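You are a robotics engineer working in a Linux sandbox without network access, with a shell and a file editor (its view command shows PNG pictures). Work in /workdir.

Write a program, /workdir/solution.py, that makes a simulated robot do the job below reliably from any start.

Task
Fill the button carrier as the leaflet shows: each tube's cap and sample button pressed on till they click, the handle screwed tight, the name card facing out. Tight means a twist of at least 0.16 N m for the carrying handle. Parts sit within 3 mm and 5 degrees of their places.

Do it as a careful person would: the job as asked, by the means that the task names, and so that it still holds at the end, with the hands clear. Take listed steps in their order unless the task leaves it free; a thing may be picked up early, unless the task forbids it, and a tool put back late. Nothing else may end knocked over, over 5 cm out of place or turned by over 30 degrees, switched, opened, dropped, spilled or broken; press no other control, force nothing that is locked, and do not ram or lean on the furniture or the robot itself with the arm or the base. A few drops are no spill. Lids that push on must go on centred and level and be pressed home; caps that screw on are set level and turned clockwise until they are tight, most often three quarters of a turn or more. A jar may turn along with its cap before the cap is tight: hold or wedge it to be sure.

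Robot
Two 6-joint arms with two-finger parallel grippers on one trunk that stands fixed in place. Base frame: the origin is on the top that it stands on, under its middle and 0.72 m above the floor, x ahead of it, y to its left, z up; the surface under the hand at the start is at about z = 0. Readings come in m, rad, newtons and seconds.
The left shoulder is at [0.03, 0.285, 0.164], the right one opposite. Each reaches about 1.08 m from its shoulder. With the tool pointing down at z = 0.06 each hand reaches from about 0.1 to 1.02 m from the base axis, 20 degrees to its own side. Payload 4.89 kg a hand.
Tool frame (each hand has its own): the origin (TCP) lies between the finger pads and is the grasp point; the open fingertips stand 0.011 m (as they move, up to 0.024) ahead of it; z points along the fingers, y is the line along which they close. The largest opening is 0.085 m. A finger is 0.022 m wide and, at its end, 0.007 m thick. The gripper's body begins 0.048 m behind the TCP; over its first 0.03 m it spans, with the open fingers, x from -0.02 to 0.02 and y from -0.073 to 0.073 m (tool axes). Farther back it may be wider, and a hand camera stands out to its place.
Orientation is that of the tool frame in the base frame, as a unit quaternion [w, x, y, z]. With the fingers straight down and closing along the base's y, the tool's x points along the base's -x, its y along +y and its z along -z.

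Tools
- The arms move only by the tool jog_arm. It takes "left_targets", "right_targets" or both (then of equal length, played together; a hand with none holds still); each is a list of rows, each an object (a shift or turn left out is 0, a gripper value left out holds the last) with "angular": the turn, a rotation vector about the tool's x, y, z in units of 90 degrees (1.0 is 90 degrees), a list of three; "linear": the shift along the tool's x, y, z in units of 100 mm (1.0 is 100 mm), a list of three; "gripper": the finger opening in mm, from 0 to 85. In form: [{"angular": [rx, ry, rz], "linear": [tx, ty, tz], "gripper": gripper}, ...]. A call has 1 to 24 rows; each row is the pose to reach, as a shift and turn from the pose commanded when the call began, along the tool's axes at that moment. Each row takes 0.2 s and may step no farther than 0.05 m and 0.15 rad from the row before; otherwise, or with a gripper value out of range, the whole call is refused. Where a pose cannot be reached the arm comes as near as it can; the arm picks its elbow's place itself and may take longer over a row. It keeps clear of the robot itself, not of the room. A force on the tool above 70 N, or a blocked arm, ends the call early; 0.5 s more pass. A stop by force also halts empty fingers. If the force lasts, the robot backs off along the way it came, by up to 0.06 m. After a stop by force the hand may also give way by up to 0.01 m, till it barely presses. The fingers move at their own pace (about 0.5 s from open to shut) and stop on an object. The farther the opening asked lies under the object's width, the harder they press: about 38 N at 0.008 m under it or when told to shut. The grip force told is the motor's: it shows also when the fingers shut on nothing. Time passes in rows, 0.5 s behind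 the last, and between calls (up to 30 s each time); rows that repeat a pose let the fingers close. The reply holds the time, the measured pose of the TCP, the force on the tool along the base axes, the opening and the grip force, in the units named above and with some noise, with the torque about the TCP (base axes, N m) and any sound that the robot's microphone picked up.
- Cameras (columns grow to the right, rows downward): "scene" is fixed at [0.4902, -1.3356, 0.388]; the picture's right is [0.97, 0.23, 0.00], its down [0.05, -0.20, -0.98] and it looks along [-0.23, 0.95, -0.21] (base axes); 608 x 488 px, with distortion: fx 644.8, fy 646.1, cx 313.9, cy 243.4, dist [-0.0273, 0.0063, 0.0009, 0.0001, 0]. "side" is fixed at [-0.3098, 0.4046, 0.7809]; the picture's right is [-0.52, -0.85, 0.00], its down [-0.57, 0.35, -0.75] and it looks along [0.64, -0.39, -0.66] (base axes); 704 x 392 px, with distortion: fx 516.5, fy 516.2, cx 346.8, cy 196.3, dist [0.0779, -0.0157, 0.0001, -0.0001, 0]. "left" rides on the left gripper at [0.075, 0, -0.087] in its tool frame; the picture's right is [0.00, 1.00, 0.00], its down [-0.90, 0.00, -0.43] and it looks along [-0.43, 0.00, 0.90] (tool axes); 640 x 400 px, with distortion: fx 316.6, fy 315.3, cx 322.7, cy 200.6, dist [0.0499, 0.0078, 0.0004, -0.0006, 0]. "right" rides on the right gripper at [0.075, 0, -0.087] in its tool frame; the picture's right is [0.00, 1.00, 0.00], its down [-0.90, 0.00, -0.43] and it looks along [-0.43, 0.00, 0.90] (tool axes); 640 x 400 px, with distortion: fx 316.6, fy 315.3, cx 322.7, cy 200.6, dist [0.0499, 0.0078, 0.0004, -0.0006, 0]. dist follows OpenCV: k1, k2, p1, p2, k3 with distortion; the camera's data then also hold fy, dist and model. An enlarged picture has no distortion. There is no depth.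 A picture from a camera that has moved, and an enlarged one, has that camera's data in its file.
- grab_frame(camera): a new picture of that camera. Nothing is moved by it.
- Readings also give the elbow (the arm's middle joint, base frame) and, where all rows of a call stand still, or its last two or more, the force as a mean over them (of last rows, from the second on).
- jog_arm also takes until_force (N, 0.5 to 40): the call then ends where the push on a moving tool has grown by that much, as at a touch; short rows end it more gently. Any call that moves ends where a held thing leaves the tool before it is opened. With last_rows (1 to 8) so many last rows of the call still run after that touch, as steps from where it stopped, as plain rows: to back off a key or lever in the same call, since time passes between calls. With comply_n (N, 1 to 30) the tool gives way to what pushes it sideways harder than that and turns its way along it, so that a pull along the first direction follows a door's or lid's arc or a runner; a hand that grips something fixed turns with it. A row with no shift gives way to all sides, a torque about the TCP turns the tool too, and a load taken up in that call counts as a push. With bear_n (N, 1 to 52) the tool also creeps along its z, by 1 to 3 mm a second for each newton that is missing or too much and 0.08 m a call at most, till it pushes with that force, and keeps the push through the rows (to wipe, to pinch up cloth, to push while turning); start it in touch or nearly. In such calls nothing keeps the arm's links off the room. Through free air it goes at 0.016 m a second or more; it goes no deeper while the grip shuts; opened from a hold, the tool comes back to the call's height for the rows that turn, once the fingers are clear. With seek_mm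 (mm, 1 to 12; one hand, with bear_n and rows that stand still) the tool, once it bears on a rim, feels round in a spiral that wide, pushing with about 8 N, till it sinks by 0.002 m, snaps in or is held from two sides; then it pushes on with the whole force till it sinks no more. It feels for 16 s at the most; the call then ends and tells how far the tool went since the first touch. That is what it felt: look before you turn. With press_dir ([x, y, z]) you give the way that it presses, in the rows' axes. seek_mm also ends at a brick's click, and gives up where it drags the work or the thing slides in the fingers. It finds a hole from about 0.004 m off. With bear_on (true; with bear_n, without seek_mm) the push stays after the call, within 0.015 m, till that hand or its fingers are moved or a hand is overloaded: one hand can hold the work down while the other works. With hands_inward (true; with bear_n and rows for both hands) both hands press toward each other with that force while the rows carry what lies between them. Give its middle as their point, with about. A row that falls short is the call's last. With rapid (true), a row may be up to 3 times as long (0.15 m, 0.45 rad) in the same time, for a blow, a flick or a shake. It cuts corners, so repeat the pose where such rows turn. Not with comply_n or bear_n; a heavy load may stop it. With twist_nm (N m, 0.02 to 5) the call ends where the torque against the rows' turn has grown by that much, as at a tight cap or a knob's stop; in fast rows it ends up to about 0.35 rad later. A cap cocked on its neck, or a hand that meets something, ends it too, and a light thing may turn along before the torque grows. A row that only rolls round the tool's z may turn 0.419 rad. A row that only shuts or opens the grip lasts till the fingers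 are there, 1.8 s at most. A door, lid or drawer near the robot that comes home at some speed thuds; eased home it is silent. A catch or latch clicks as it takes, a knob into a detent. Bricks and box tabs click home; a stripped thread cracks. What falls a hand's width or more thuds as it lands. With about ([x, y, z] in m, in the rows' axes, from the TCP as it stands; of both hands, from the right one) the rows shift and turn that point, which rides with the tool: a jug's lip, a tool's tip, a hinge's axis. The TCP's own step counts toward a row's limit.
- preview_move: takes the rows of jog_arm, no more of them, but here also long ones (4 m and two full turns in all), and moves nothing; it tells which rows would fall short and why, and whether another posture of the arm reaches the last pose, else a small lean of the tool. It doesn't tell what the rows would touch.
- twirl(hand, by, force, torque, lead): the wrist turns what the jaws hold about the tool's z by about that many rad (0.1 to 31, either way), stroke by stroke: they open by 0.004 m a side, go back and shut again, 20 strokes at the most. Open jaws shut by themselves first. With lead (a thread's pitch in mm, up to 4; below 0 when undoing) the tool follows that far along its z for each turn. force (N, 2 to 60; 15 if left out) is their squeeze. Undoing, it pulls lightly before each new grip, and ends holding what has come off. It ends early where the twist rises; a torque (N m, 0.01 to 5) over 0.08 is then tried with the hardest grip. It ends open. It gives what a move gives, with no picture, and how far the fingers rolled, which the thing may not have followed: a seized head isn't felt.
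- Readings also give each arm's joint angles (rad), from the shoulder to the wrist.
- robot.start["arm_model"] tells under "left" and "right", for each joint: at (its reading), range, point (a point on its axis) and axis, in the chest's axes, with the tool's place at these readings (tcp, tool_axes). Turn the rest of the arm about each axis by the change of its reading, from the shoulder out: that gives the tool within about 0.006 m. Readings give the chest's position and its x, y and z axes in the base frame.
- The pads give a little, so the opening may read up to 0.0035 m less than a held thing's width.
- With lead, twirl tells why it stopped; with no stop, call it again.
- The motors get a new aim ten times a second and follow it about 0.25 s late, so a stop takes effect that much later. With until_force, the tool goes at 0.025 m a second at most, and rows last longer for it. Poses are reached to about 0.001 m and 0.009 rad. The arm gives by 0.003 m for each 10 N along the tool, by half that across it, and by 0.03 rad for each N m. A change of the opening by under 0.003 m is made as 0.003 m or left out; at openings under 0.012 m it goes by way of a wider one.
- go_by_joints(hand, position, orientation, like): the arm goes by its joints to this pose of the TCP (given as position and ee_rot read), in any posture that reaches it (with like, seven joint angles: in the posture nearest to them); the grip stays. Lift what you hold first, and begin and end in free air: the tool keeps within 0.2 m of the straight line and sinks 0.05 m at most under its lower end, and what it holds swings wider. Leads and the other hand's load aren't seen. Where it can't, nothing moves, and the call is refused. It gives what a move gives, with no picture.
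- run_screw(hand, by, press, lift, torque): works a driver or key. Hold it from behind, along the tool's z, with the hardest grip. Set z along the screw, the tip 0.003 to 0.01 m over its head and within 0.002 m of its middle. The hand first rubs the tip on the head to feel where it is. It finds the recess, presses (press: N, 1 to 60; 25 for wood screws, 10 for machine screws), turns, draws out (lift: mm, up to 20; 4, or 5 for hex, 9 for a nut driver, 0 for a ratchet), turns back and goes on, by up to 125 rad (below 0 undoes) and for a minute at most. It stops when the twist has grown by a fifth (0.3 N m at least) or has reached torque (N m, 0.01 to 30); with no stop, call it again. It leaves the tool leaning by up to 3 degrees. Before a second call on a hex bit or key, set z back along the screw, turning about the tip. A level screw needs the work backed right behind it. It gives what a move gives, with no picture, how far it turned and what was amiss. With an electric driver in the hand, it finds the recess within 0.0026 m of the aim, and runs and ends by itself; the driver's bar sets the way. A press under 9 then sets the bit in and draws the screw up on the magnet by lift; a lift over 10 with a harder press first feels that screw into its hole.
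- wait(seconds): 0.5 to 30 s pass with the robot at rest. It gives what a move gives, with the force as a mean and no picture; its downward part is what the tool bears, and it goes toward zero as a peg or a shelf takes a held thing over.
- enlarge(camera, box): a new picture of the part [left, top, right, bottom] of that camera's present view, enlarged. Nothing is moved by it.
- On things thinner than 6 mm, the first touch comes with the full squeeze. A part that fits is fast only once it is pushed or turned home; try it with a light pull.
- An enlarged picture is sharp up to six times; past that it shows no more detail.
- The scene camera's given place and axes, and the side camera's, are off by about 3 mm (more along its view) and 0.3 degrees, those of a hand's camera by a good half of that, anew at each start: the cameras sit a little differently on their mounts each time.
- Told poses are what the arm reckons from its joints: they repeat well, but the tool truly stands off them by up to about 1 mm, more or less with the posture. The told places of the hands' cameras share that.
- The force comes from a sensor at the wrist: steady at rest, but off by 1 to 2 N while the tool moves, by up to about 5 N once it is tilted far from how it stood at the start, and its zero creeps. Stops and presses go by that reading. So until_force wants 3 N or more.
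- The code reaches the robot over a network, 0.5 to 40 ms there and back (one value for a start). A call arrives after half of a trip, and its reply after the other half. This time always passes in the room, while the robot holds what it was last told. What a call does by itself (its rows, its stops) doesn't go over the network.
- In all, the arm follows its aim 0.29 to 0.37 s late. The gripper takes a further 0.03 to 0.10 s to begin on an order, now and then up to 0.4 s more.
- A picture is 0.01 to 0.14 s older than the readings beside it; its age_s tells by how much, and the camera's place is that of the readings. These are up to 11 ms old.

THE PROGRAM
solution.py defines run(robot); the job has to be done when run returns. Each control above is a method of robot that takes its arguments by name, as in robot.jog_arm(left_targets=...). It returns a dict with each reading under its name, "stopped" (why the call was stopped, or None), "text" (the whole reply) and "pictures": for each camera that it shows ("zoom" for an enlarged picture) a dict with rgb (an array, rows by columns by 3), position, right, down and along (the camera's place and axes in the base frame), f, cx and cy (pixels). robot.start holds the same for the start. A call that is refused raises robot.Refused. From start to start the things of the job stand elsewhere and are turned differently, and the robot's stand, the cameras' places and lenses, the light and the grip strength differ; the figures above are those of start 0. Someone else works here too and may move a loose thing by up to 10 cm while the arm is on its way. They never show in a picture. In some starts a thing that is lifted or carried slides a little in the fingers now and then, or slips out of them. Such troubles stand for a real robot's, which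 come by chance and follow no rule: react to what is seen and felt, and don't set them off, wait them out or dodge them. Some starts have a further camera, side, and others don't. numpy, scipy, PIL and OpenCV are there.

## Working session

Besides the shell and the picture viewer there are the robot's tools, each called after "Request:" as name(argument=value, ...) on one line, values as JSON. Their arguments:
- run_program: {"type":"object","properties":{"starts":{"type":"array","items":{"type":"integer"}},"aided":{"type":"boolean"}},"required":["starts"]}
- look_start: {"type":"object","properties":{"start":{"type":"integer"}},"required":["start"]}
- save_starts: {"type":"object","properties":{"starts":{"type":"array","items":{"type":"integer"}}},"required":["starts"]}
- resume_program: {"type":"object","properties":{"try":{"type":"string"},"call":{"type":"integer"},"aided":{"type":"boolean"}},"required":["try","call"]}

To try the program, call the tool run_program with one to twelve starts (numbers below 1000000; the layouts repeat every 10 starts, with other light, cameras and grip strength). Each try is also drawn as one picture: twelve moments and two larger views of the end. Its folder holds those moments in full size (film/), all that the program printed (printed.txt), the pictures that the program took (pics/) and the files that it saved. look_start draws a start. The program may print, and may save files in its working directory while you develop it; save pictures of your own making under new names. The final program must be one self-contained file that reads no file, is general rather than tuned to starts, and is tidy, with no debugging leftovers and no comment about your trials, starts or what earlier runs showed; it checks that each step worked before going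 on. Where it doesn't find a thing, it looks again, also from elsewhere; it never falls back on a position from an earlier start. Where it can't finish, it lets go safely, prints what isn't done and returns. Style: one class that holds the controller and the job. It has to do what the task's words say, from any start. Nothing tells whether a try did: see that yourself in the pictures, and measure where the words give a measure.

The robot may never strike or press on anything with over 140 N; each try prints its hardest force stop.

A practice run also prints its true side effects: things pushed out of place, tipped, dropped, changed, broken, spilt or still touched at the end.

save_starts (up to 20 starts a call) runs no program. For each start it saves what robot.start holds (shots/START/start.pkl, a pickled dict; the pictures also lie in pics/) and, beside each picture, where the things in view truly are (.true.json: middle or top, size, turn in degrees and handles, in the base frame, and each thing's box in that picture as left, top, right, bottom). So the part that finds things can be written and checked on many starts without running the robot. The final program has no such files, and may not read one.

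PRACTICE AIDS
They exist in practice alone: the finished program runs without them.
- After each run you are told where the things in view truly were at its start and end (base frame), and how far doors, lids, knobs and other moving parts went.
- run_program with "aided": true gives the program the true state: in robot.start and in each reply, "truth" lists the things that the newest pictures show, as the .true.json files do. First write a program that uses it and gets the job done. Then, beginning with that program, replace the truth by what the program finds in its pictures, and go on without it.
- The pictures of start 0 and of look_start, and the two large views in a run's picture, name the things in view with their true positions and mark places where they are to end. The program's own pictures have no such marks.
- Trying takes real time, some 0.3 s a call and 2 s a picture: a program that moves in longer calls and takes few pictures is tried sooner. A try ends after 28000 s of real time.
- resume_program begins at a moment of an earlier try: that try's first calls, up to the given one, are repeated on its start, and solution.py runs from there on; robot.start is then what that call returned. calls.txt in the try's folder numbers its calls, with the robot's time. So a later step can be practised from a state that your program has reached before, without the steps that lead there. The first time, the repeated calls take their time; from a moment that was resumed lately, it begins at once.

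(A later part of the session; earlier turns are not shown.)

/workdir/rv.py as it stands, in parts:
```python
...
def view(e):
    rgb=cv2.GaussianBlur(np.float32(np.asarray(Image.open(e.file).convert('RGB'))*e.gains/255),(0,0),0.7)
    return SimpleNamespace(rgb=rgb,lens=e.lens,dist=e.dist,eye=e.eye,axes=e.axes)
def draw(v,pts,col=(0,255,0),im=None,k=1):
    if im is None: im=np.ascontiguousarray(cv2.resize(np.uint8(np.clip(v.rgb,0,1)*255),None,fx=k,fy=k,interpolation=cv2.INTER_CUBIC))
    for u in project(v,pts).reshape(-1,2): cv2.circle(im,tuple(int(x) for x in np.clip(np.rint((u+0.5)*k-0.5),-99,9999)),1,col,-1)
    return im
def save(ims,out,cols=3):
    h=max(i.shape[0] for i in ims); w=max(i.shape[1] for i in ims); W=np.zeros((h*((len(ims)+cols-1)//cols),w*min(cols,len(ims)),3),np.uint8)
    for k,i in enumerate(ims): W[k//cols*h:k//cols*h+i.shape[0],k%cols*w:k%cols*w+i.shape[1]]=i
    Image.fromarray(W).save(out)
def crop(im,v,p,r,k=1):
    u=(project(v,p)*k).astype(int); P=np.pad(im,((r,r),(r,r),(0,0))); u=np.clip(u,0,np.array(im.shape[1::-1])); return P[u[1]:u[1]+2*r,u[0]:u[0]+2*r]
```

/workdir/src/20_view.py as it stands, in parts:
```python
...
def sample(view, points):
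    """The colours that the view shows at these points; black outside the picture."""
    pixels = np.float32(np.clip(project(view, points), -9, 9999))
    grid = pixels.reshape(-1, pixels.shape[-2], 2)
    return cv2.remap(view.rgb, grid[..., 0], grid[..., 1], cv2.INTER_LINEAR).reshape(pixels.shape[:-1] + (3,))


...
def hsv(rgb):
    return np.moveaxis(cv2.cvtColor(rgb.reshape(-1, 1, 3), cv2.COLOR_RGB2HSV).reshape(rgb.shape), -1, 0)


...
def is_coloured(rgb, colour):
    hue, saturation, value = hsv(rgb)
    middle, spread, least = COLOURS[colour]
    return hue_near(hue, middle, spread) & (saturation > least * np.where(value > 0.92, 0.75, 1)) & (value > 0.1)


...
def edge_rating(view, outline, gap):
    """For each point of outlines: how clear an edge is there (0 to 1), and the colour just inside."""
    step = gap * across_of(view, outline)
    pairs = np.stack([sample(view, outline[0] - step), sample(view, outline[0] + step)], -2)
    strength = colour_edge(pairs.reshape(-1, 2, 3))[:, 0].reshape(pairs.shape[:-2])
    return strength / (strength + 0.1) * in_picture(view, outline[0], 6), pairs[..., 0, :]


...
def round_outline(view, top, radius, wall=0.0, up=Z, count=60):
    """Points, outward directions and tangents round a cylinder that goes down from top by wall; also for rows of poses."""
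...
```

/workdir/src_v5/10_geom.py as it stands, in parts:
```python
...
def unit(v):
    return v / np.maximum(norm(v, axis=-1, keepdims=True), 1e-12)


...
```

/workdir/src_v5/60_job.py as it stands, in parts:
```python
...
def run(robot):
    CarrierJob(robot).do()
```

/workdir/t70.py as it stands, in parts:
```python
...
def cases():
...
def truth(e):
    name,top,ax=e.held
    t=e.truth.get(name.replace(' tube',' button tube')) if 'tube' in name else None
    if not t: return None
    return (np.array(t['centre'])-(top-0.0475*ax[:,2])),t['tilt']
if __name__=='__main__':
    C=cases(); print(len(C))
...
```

View /workdir/v/a.png

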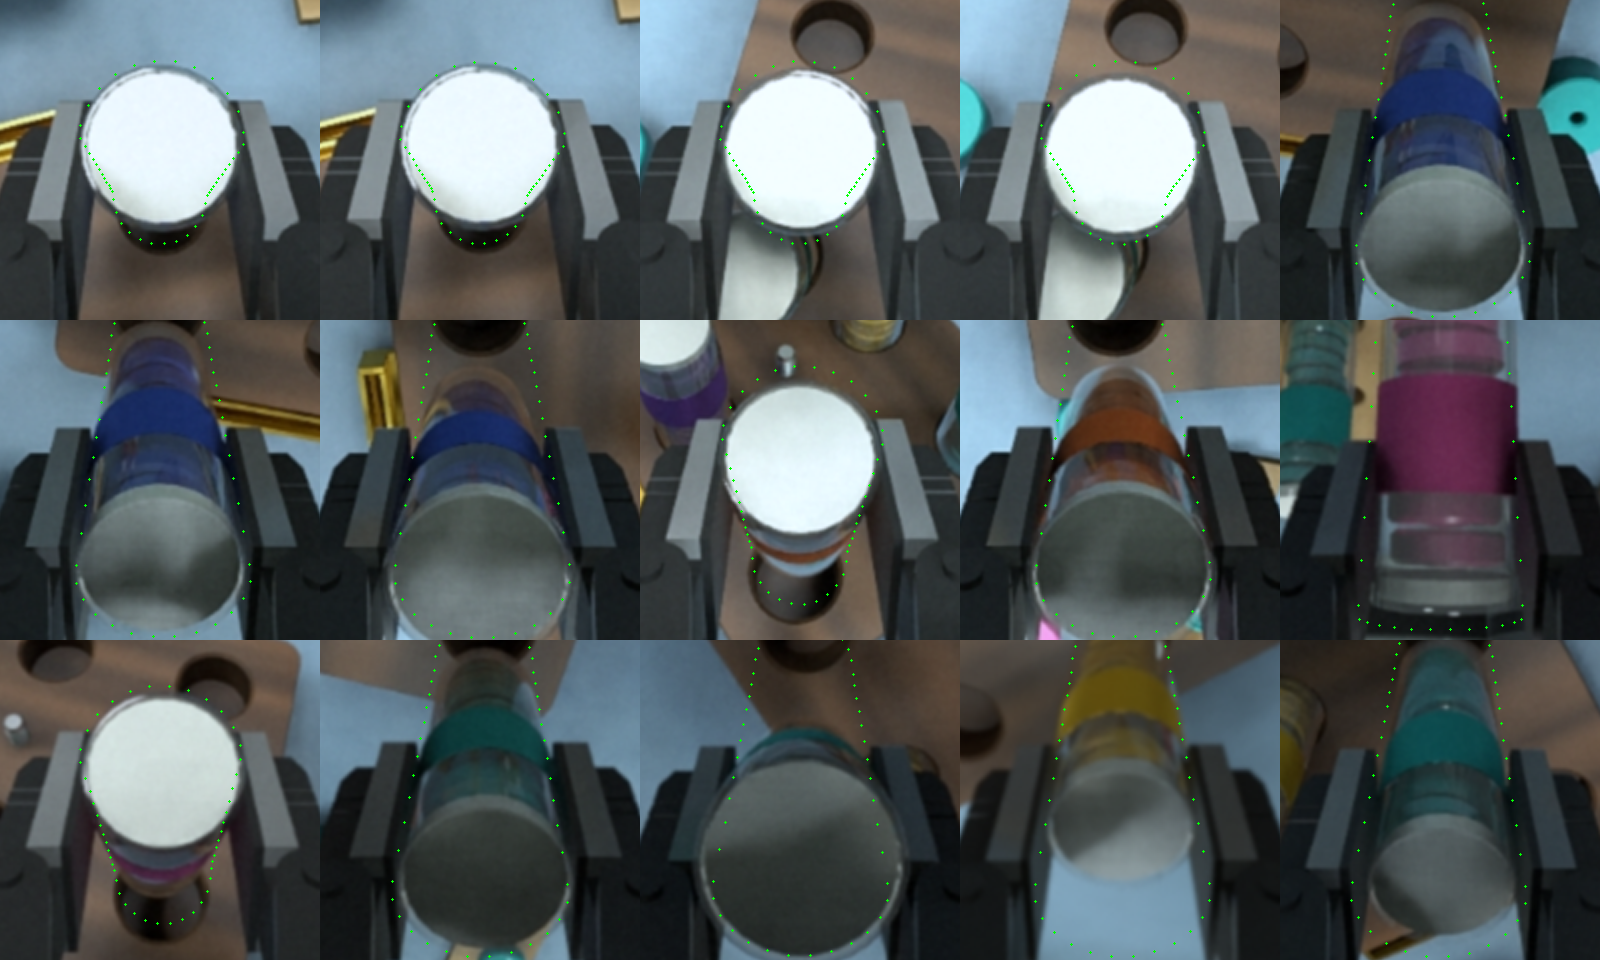

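```bash
cd /workdir; cat > t71.py <<'E'
from t70 import *
# radius, depth, wall, front only, weight
MARKS={"tube":[(0.0128,0.0016,0,False,1),(0.0131,0.0021,0.0039,False,1),(0.0147,0.02,0,True,0.7),(0.0147,0.042,0,True,0.7),(0.0145,0.095,0,True,0.4)],
 "handle":[(0.0123,0,0,False,0.7),(0.016,0.004,0.017,False,1),(0.016,0.004,0,True,0.4),(0.008,0.121,0,True,0.6),(0.008,0.141,0,True,0.3),(0.005,0.121,0,True,0.3)]}
def rate_hold(view,kind,tops,ups,gap):
    score=0
    for radius,depth,wall,front,weight in MARKS[kind]:
        outline=round_outline(view,tops-depth*ups,radius,wall,ups,24)
        if front: outline=[each[:,np.r_[0:5,19:24]] for each in outline]
        pixel=norm(outline[0][0,0]-view.eye)/view.lens[0,0]
        clear=edge_rating(view,outline,max(gap,1.2*pixel))[0]
        score=score+weight*clear.mean(1)
    return score/sum(m[-1] for m in MARKS[kind])
def find_hold(view,kind,top,up,across):
    sight=unit(top-view.eye); sight=unit(sight-across*(sight@across)); basis=np.array([np.cross(across,sight),sight,across])
    def pose(v): return top+v[:,:3]@basis, np.cos(v[:,3:])*up+np.sin(v[:,3:])*np.cross(across,up)
    def rate(v,gap): return rate_hold(view,kind,*pose(v),gap)-PRIOR*(norm(v[:,:3],axis=1)/0.01+np.abs(v[:,3])/0.2)
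    steps=np.array([0.0015,0.004,0.0006,0.07])
    v=np.array(list(itertools.product(range(-12,13),range(-4,7),[0],range(-12,13))))*steps
    near=np.array(list(itertools.product(*[(-1,0,1)]*4)))
    for gap,count in ((0.0012,30),(0.0008,20),(0.0005,10),(0.0003,5),(0.0003,3)):
        steps=steps*0.55
        v=(v[np.argsort(-rate(v,gap))[:count],None]+near*steps).reshape(-1,4)
        v=np.unique(v.round(6),axis=0)
    s=rate(v,0.0003); b=v[s.argmax()][None]
    return *[x[0] for x in pose(b)],s.max(),b[0]
PRIOR=0.01
if __name__=='__main__':
    C=cases(); idx=[int(a) for a in sys.argv[1:]]; ims=[]
    for i in idx:
        e=C[i]; name,top,ax=e.held; kind=name.split()[-1]; v=view(e); t0=time.time()
        T,U,s,b=find_hold(v,kind,top,ax[:,2],e.pose[1][:,1]); t=truth(e)
        print(i,e.run[-2:],name,'%.2f'%s,'moved',(T-top)*1e3,'tilt %.1f'%np.degrees(b[3]),*(('| true',t[1],'err',(T-0.0475*U-(top-0.0475*ax[:,2])-t[0])*1e3) if t else ()),'%.1fs'%(time.time()-t0),flush=True)
        pts=np.vstack([round_outline(v,T-d*U,r,w,U,24)[0] for r,d,w,*_ in MARKS[kind]])
        ims.append(crop(draw(v,pts,k=2),v,top-0.035*ax[:,2],160,2))
    save(ims[:20],'v/a.png',5)
E
python3 t71.py 3 5 6 7 8 9 11 12 13 14 16 17 106 115 122 155 159 35 36 37 38 39 40 42 43 44 45 63 64 65 66 67 68
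```

```text
3 30 blue tube 0.58 moved [ 1.2 -0.8  6.1] tilt 2.4 | true 4 err [ 2.  -1.6  4.5] 0.5s
5 30 blue tube 0.52 moved [1.9 0.4 6.2] tilt 2.0 | true 6 err [4.2 1.3 4.4] 0.5s
6 30 blue tube 0.54 moved [2.9 0.5 4.3] tilt 3.3 | true 8 err [4.8 1.  2.5] 0.5s
7 30 blue tube 0.54 moved [1.6 1.3 2.4] tilt -5.8 | true 5 err [ 0.1 -0.4  1.1] 0.5s
8 30 blue tube 0.53 moved [1.8 1.8 2.5] tilt -5.8 | true 6 err [0.2 0.5 1.4] 0.5s
9 30 blue tube 0.48 moved [-3.1  8.7 12.3] tilt -15.8 | true 15 err [-0.5  1.6  4.9] 0.5s
11 30 orange tube 0.62 moved [-1.6 -4.2  3.6] tilt 9.4 | true 7 err [0.  0.2 2.2] 0.5s
12 30 orange tube 0.51 moved [-4.3 14.3 12.1] tilt -31.2 | true 15 err [ 0.4 -4.  10.4] 0.5s
13 31 pink tube 0.47 moved [-1.   1.3  0.4] tilt 5.1 | true 18 err [-0.8 -0.7  3.1] 0.5s
14 31 pink tube 0.54 moved [4.8 1.2 8.6] tilt 9.5 | true 7 err [-2.1  0.6  4.6] 0.5s
16 31 teal tube 0.55 moved [-0.3  3.8  2.9] tilt -7.3 | true 8 err [-0.   0.3 -0.9] 0.5s
17 31 teal tube 0.40 moved [ -9.5 -15.9   8.8] tilt -28.4 | true 24 err [ 0.1  2.8 -4.8] 0.5s
106 60 yellow tube 0.45 moved [-16.    9.6   0. ] tilt -28.6 | true 0 err [ 4.6 -2.2 20.3] 0.5s
115 61 teal tube 0.51 moved [-7.2  3.5 -8.8] tilt -0.8 | true 0 err [-0.3  0.4  0.7] 0.5s
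122 62 yellow tube 0.43 moved [-5.2 16.4 -4.6] tilt -1.1 | true 1 err [-1.9  1.1  5.1] 0.5s
155 66 orange tube 0.53 moved [ 0.8  0.  -4.6] tilt 0.0 | true 0 err [ 0.3  0.4 -0.8] 0.5s
159 67 teal tube 0.49 moved [ -1.1   1.1 -11.6] tilt -0.6 | true 1 err [-1.1  0.7  1.6] 0.5s
35 50 pink tube 0.45 moved [ 0.4 -0.2 -0.6] tilt 0.5 | true 0 err [-0.7 -0.2 -0.6] 0.5s
36 50 yellow tube 0.49 moved [ 1.6 -0.3 -0.4] tilt 0.4 | true 0 err [ 0.6  0.3 -0.6] 0.5s
37 50 teal tube 0.52 moved [ 0.3  0.2 -0.5] tilt 0.2 | true 0 err [-0.4  0.6 -0.5] 0.5s
38 50 blue tube 0.53 moved [-0.1  0.6  0.5] tilt -0.2 | true 0 err [-0.4  0.9  0.6] 0.5s
39 50 purple tube 0.47 moved [-0.1  0.7  0.6] tilt -0.4 | true 0 err [-0.1  0.2  0.1] 0.6s
40 50 orange tube 0.54 moved [ 0.1 -0.2 -1. ] tilt 0.0 | true 0 err [-0.   0.4 -1.3] 0.5s
42 51 pink tube 0.45 moved [-1.   1.   1.5] tilt -0.1 | true 0 err [-0.7  0.6  1.7] 0.5s
43 51 yellow tube 0.50 moved [-0.6  0.8  0.8] tilt -0.3 | true 0 err [0.1 0.4 1. ] 0.5s
44 51 teal tube 0.49 moved [-0.1 -0.1  0.4] tilt 0.0 | true 0 err [-0.6 -0.1  0.8] 0.5s
45 51 blue tube 0.56 moved [-0.5  1.4  1.7] tilt -0.4 | true 0 err [-0.5  0.2  1.4] 0.5s
63 54 pink tube 0.46 moved [0.3 0.5 0.4] tilt 0.0 | true 1 err [ 0.3 -0.4  0.1] 0.5s
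64 54 yellow tube 0.49 moved [-12.7  13.4  10.6] tilt -32.1 | true 0 err [ 5.2 -4.2 18.4] 0.5s
65 54 teal tube 0.49 moved [-0.3  1.  -0.3] tilt -0.4 | true 0 err [-0.5  0.9 -0.3] 0.5s
66 54 blue tube 0.53 moved [-2.2  3.   5.1] tilt -1.4 | true 0 err [-1.3  1.8  4.8] 0.5s
67 54 purple tube 0.45 moved [-1.7  4.1  5.9] tilt -1.8 | true 0 err [-1.7  3.1  5.3] 0.6s
68 54 orange tube 0.55 moved [-0.9  1.3  1.2] tilt -0.7 | true 1 err [-0.5  1.7  0.8] 0.5s
```

```bash
cd /workdir; cat > t71.py <<'E'
from t70 import *
# radius, depth, wall, side of the label (0 none), front only, weight
MARKS={"tube":[(0.0128,0.0016,0,0,False,1),(0.0131,0.0021,0.0039,0,False,0.7),(0.0143,0,0,0,False,0.5),(0.0147,0.02,0,1,True,0.9),(0.0147,0.042,0,-1,True,0.9),(0.0145,0.095,0,0,True,0.4)],
 "handle":[(0.0123,0,0,0,False,0.7),(0.016,0.004,0.017,0,False,1),(0.016,0.004,0,0,True,0.4),(0.008,0.121,0,0,True,0.6),(0.008,0.141,0,0,True,0.3),(0.005,0.121,0,0,True,0.3)]}
def rate_hold(view,part,tops,ups,gap):
    score=0
    for radius,depth,wall,label,front,weight in MARKS[part.kind]:
        outline=round_outline(view,tops-depth*ups,radius,wall,ups,24)
        if front: outline=[each[:,np.r_[0:4,20:24]] for each in outline]
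        pixel=norm(outline[0][0,0]-view.eye)/view.lens[0,0]
        clear,inside=edge_rating(view,outline,max(gap,1.2*pixel))
        if front: clear=clear*np.clip(4*(outline[1]*unit(view.eye-outline[0])).sum(-1),0.5,1)
        if label:
            a,b=(sample(view,outline[0]-s*label*max(2*gap,0.002)*ups[:,None]) for s in (1,-1))
            clear=clear*is_coloured(a,part.colour)*np.clip(0.4+4*(hsv(a)[1]-hsv(b)[1]),0,1.3)
        score=score+weight*clear.mean(1)
    return score/sum(m[-1] for m in MARKS[part.kind])
def find_hold(view,part,top,up,across):
    sight=unit(top-view.eye); sight=unit(sight-across*(sight@across)); basis=np.array([np.cross(across,sight),sight,across])
    def pose(v): return top+v[:,:3]@basis, np.cos(v[:,3:])*up+np.sin(v[:,3:])*np.cross(across,up)
    def rate(v,gap): return rate_hold(view,part,*pose(v),gap)-PRIOR*(norm(v[:,:3],axis=1)/0.01+np.abs(v[:,3])/0.2)
    steps=np.array([0.0015,0.004,0.0006,0.07])
    v=np.array(list(itertools.product(range(-12,13),range(-4,7),[0],range(-12,13))))*steps
    near=np.array(list(itertools.product(*[(-1,0,1)]*4)))
    for gap,count in ((0.0012,60),(0.0008,40),(0.0005,20),(0.0003,10),(0.0003,5)):
        steps=steps*0.55
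        v=(v[np.argsort(-rate(v,gap))[:count],None]+near*steps).reshape(-1,4)
        v=np.unique(v.round(6),axis=0)
    s=rate(v,0.0003); b=v[s.argmax()][None]
    return *[x[0] for x in pose(b)],s.max(),b[0]
PRIOR=0.01
def go(idx,quiet=False):
    C=cases(); ims=[]; R=[]
    for i in idx:
        e=C[i]; name,top,ax=e.held; kind=name.split()[-1]; v=view(e); t0=time.time(); part=SimpleNamespace(kind=kind,colour=name.split()[0] if kind=='tube' else None)
        T,U,s,b=find_hold(v,part,top,ax[:,2],e.pose[1][:,1]); t=truth(e)
        if t: R.append(np.r_[(T-0.0475*U-(top-0.0475*ax[:,2])-t[0])@e.pose[1]*1e3,np.degrees(b[3]),s])
        if not quiet or (t and (norm(R[-1][:3])>3.5 or abs(R[-1][3])>2)): print(i,e.run[-2:],name,'%.2f'%s,'moved',(T-top)*1e3,'tilt %.1f'%np.degrees(b[3]),*(('| true',t[1],'err',R[-1][:3]) if t else ()),'%.1fs'%(time.time()-t0),flush=True)
        pts=np.vstack([round_outline(v,T-d*U,r,w,U,24)[0] for r,d,w,*_ in MARKS[kind]])
        ims.append(crop(draw(v,pts,k=2),v,top-0.035*ax[:,2],160,2))
    save(ims[:25],'v/a.png',5)
    if quiet: print(len(R),np.mean(R,0)*[1,1,1,1,100],np.std(R,0)*[1,1,1,1,100])
ODD=[3,5,6,7,8,9,11,12,13,14,16,17,106,115,122,155,159]
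if __name__=='__main__':
    if sys.argv[1:]: go([int(a) for a in sys.argv[1:]])
    else:
        go(ODD); go([i for i,e in enumerate(cases()) if i>34 and i not in ODD and e.held[0]!='handle'][::2],True)
E
python3 t71.py
```

```text
3 30 blue tube 0.29 moved [ 1.4 -0.9  7.4] tilt -0.5 | true 4 err [ 0.6 -1.1 -7.5] 1.0s
5 30 blue tube 0.29 moved [2.1 0.4 6.6] tilt 2.2 | true 6 err [ 0.4  0.  -6.5] 0.9s
6 30 blue tube 0.31 moved [2.9 0.5 4.1] tilt 3.2 | true 8 err [-1.8 -0.3 -5.1] 1.0s
7 30 blue tube 0.58 moved [1.9 1.5 2.8] tilt -5.8 | true 5 err [ 0.2  0.3 -1.5] 0.9s
8 30 blue tube 0.59 moved [1.9 1.9 2.6] tilt -5.8 | true 6 err [ 0.5 -0.3 -1.5] 0.9s
9 30 blue tube 0.47 moved [-2.2  5.8  8. ] tilt -14.7 | true 15 err [-0.4  0.1 -0.3] 0.9s
11 30 orange tube 0.35 moved [-1.8 -3.9  3.5] tilt 6.4 | true 7 err [ 0.3 -0.2 -2.6] 0.9s
12 30 orange tube 0.43 moved [-1.9  5.9  7.3] tilt -14.4 | true 15 err [ 0.1 -0.4 -0.3] 0.9s
13 31 pink tube 0.51 moved [-1.4  5.1 -1.5] tilt 10.7 | true 18 err [-0.   0.3 -2.4] 1.0s
14 31 pink tube 0.34 moved [3.7 1.4 5.4] tilt 6.3 | true 7 err [ 1.   1.6 -0.4] 1.0s
16 31 teal tube 0.59 moved [-0.3  3.7  2.8] tilt -7.1 | true 8 err [0.4 0.1 1.1] 1.0s
17 31 teal tube 0.31 moved [ 4.   7.5 -4.6] tilt -1.9 | true 24 err [-8.6  1.5 23.9] 1.0s
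106 60 yellow tube 0.46 moved [ -0.3  -0.2 -15.2] tilt 0.2 | true 0 err [-0.6 -0.1  0.7] 0.9s
115 61 teal tube 0.59 moved [-7.2  3.4 -8.6] tilt -0.6 | true 0 err [-0.3 -0.2 -0.9] 0.9s
122 62 yellow tube 0.46 moved [-4.5 14.2 -9.9] tilt 0.0 | true 1 err [ 0.2 -1.5  0.2] 0.9s
155 66 orange tube 0.56 moved [ 0.3  0.3 -4. ] tilt -0.1 | true 0 err [0.4 0.5 0.2] 0.9s
159 67 teal tube 0.55 moved [ -0.9   0.9 -12. ] tilt -0.4 | true 1 err [ 1.2 -0.3 -1.2] 0.9s
56 [ 0.2  0.1 -0.1 -0.1 56.3] [0.8 0.5 0.6 0.4 5.4]
```

```bash
cd /workdir; ls; wc -l src/*.py; cat mk.sh; cat devlog.py
```

```text
base0.py
bound.pkl
d1.txt
d2.txt
d8.py
dev.py
devlog.py
dry.py
dryc.py
exp1.py
exp2.py
exp3.py
exp_collect.py
fail4.pkl
fail5.pkl
fail8.pkl
hcases.pkl
holdcases.pkl
holds.pkl
lg.sh
lib.py
meas.py
mk.sh
mont.py
old_carrier.py
pics
runs
rv.py
shots
solution.py
src
src_v1
src_v2
src_v3
src_v4
src_v5
start0
t1.py
t10.py
t11.py
t12.py
t13.py
t14.py
t15.py
t16.py
t17.py
t18.py
t19.py
t2.py
t20.py
t21.py
t22.py
t23.py
t24.py
t25.py
t26.py
t27.py
t28.py
t29.py
t3.py
t30.py
t31.py
t32.py
t33.py
t34.py
t35.py
t36.py
t37.py
t38.py
t39.py
t4.py
t40.py
t41.py
t42.py
t43.py
t44.py
t45.py
t46.py
t47.py
t48.py
t49.py
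t5.py
t50.py
t51.py
t52.py
t53.py
t54.py
t55.py
t56.py
t57.py
t58.py
t59.py
t6.py
t60.py
t61.py
t62.py
t63.py
t64.py
t65.py
t66.py
t67.py
t68.py
t69.py
t7.py
t70.py
t71.py
t8.py
t9.py
v
x.py
x_card.py
x_drop.py
x_harness.py
x_mast.py
x_way.py
   13 src/00_head.py
  218 src/10_geom.py
  246 src/20_view.py
  214 src/30_find.py
  121 src/35_fallen.py
  111 src/40_parts.py
  291 src/50_motion.py
  657 src/60_job.py
 1871 total
#!/bin/bash
# mk.sh dev [run part] [extra.py] | final
cd /workdir
if [ "$1" = final ]; then cat src/*.py | grep -v '^ *[a-z_]*\.last = \|^ *self\.located = ' > solution.py; else cat src/*.py devlog.py > solution.py; [ -n "$2" ] && echo "RESUME=('$2','$3')" >> solution.py; fi
[ -n "$4" ] && cat $4 >> solution.py
python3 -c "import solution"


# ======== development only
import pickle, os, glob, time, functools
def fmt(x):
    if isinstance(x,np.ndarray): return '('+' '.join(f'{v*1e3:.1f}' if x.size==3 and np.abs(x).max()<0.8 else f'{v:.2f}' for v in x.ravel())+')' if x.size<9 else 'R'
    if isinstance(x,(float,np.floating)): return f'{x:.4g}'
    if isinstance(x,(tuple,list)): return '['+' '.join(fmt(v) for v in x)+']'
    if isinstance(x,SimpleNamespace): return getattr(x,'name','ns')
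    return str(x)
TN={'tube':'%s button tube','cap':'%s cap','button':'%s sample button'}
class Dev(CarrierJob):
    ncalls=0; npics=0; LOG=None
    def __init__(s,robot):
        P=robot.start.setdefault('pictures',{})
        for h in HANDS:
            if h not in P: P[h]=robot.grab_frame(camera=h)['pictures'][h]
        super().__init__(robot); s.tr={t['name']:t for t in robot.start.get('truth',[])}; s.saved=[]
        Dev.LOG=open('log.txt','w')
    def log(s,*a,loud=False):
        line=f"[{s.state['time']:.0f}|{s.ncalls}] "+' '.join(fmt(x) for x in a); print(line,file=Dev.LOG,flush=True)
        if loud and (a[0].strip() in('END','TROUBLE','twist','SHORT','STOP')): print(line[:110])
    def call(s,control,**k):
        r=super().call(control,**k); s.ncalls+=1
        if r.get('pictures') and control in('grab_frame','enlarge'): 
            s.fresh={t['name']:t for t in r.get('truth',[])}
            cur=getattr(s,'now','') or ''; cur={'card':'name card'}.get(cur,cur.replace(' tube',' button tube').replace('button','sample button') if cur.endswith('button') else cur.replace(' tube',' button tube'))
            for n,t in s.fresh.items():
                o=s.tr.get(n)
                if o and n!=cur and not getattr(s,'was',None)==n and (norm(np.subtract(o['centre'],t['centre']))>0.003 or abs(o.get('tilt',0)-t.get('tilt',0))>4):
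                    s.log('    MOVED',n,np.array(o['centre']),np.array(t['centre']),t.get('tilt'),loud=t['centre'][2]>0.001)
                s.tr[n]=t
            if cur not in s.fresh: s.tr.pop(cur,None)
        st=r.get('stopped')
        if r.get('heard'): s.log('    heard',r['heard'],loud='snap' not in str(r['heard']))
        if st and 'as much as was asked' not in st and 'twist at' not in st: s.log('    STOP',control,st[:150],loud=True)
        if control=='twirl': s.log('    twirl',k['by'],r.get('fingers rolled'),st,s.pose(k['hand'])[0])
        return r
    def jog(s,hand,poses,opening=None,**o):
        r=super().jog(hand,poses,opening,**o); d=s.pose(hand)[0]-poses[-1][0]
        if 'out of reach' in s.state['text']:
            s.log('    SHORT',hand,d,s.joints(hand),s.joints(OTHER[hand]),loud=True); s.log([l for l in s.state['text'].split('\n') if 'reach' in l])
        return r
    def set_fingers(s,h,o):
        r=super().set_fingers(h,o); s.log('    fingers',o*1e3,r*1e3,s.state[h+'_finger_force']); return r
    def snap(s,hand,box=None):
        v=super().snap(hand,box); s.last_view=v
        s.saved.append(dict(n=s.ncalls,hand=hand,box=box,eye=v.eye,axes=v.axes,lens=v.lens,dist=v.dist,gains=s.gains[hand],pose=s.pose(hand),width=s.width(hand),
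            things=dict(s.things),held=s.held[hand] and (s.held[hand].part.name,*s.held_pose(hand)),carrier=s.carrier,truth=s.fresh,why=__import__('sys')._getframe(2 if box else 1).f_code.co_name,now=getattr(s,'now',None),
            jpg=cv2.imencode('.png',np.uint8(np.clip(v.rgb,0,1)*255))[1] if False else None))
        return v
    def truth(s,p):
        t=s.fresh.get('name card' if p.kind=='card' else TN.get(p.kind,'%s')%p.colour)
        return t
    def off(s,p,top,axes):
        t=s.truth(p)
        if not t: return 'no truth'
        h={'tube':0.0475,'cap':0.0093,'button':0.0063,'card':0.025}[p.kind]
        return ['truth-exp',np.array(t['centre'])-(top-h*axes[:,2]),'tilt',t.get('tilt'),'yaw',t.get('yaw')]
    def plan(s,p):
        t=time.time(); r=super().plan(p); s.log('  plan',r.hand,r.direct,'cost',r.cost,'tilt',round(float(np.degrees(np.arcsin(np.clip(r.grasp.axes[2,0],-1,1))))),r.grasp.tcp,round(time.time()-t,1),loud=p.fallen); return r
    def spot(s,h,p):
        r=super().spot(h,p); s.log('  spot',r and r[0]-p.top,(fit_card.last[1:] if p.kind=='card' else refit_fallen.last if p.fallen else getattr(fit_round,'last',[0])[1:]),r and s.off(p,*r),loud=r is None or p.fallen); return r
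    def check_hold(s,h):
        p=s.held[h].part; a=s.held_pose(h)
        super().check_hold(h); b=s.held_pose(h); d=(b[0]-a[0])@s.pose(h)[1]; o=s.off(p,*a)
        s.log('  hold',s.width(h),s.state[h+'_finger_force'],'moved',d,getattr(find_slide,'last',0),o,loud=norm(d)>0.002 or (o!='no truth' and norm(o[1])>0.003))
    def sight_seat(s,h,p):
        a=s.seat(p); r=super().sight_seat(h,p); s.log('  seat',r,None if r is None else r-a,fit_round.last[1:] if p.kind in('cap','button') else fit_carrier.last,loud=r is None); return r
    def lower(s,h,top,axes,start,force,*a):
        r=super().lower(h,top,axes,start,force,*a); s.log('  lower',r*1e3,(s.held_pose(h)[0]-top),s.force(h),bool(s.state['stopped']),loud=r>ENTRY[s.held[h].part.kind][2]); return r
    def see_seated(s,h,p,over=0.0):
        r=super().see_seated(h,p,over); s.log('  seated',r-s.seat(p),fit_round.last[1:],s.off(p,r,np.eye(3))); return r
    def view_card(s,p,top,axes,sides):
        r=super().view_card(p,top,axes,sides); s.log('  card',r,*((p.top-top,p.face,printed_side.last,fit_card.last[1],'tip',np.degrees(fit_card.last[0][3]),s.off(p,p.top,p.axes)) if r else ()),loud=True); return r
    def try_twist(s,h):
        r=super().try_twist(h); s.log('  twist',r,loud=True); return r
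    def search(s,p):
        s.log('  search',p,p.top,p.fallen,loud=True); super().search(p); s.log('  found',p.top,'tilt',round(float(np.degrees(np.arccos(np.clip(p.axes[2,2],-1,1))))),s.off(p,p.top,p.axes),loud=True)
    def let_go(s):
        s.log('  TROUBLE',__import__('sys').exc_info()[1]); super().let_go()
    def search_carrier(s,first=()):
        super().search_carrier(first); s.log('  carrier',s.carrier)
    def survey(s):
        if s.layout: return
        tr=dict(s.tr); super().survey(); s.log('survey',s.layout,s.wall,s.correction['left'][:3],s.correction['right'][:3])
        for p in s.parts.values():
            t=s.tr.get('name card' if p.kind=='card' else TN.get(p.kind,'%s')%p.colour); e=None if not t or p.top is None else norm((p.top-t['centre'])[:2])
            s.log('  ',p,p.top,e and e*1e3,loud=p.top is None or bool(e and e>0.006))
    def fit(s,p):
        s.now=p.name; s.log('FIT',p)
        pickle.dump({k:v for k,v in vars(s).items() if k not in('robot','state','saved','last_view','cameras')},open(f'ck_{p.name.replace(" ","_")}_{s.ncalls}.pkl','wb'))
        super().fit(p)
        if p.name==STOP_AFTER: raise RuntimeError('enough')
    def __setattr__(s,k,v):
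        if k=='located': s.log('  located',v[0],v[2:],loud=True)
        object.__setattr__(s,k,v)
def run(robot):
    import threading
    guard=threading.Timer(LIMIT,lambda:os._exit(3)); guard.daemon=True; guard.start()
    try: run_(robot)
    finally: guard.cancel()
def run_(robot):
    j=Dev(robot)
    if RESUME:
        vars(j).update(pickle.load(open(glob.glob(f'/workdir/runs/{RESUME[0]}*/**/ck_{RESUME[1]}_*.pkl',recursive=True)[0],'rb')))
    try: j.do(); j.log('END',[p.name for p in j.parts.values() if not p.done],loud=True); extra(j)
    finally: pickle.dump(j.saved,open('views.pkl','wb'))
def extra(j):
    p=j.parts['card',None]; j.call('enlarge',camera='scene',box=[200,150,440,340]); j.log('card',j.truth(p),j.carrier and j.seat(p) if False else '')
RESUME=None
STOP_AFTER=None

LIMIT=2400
```

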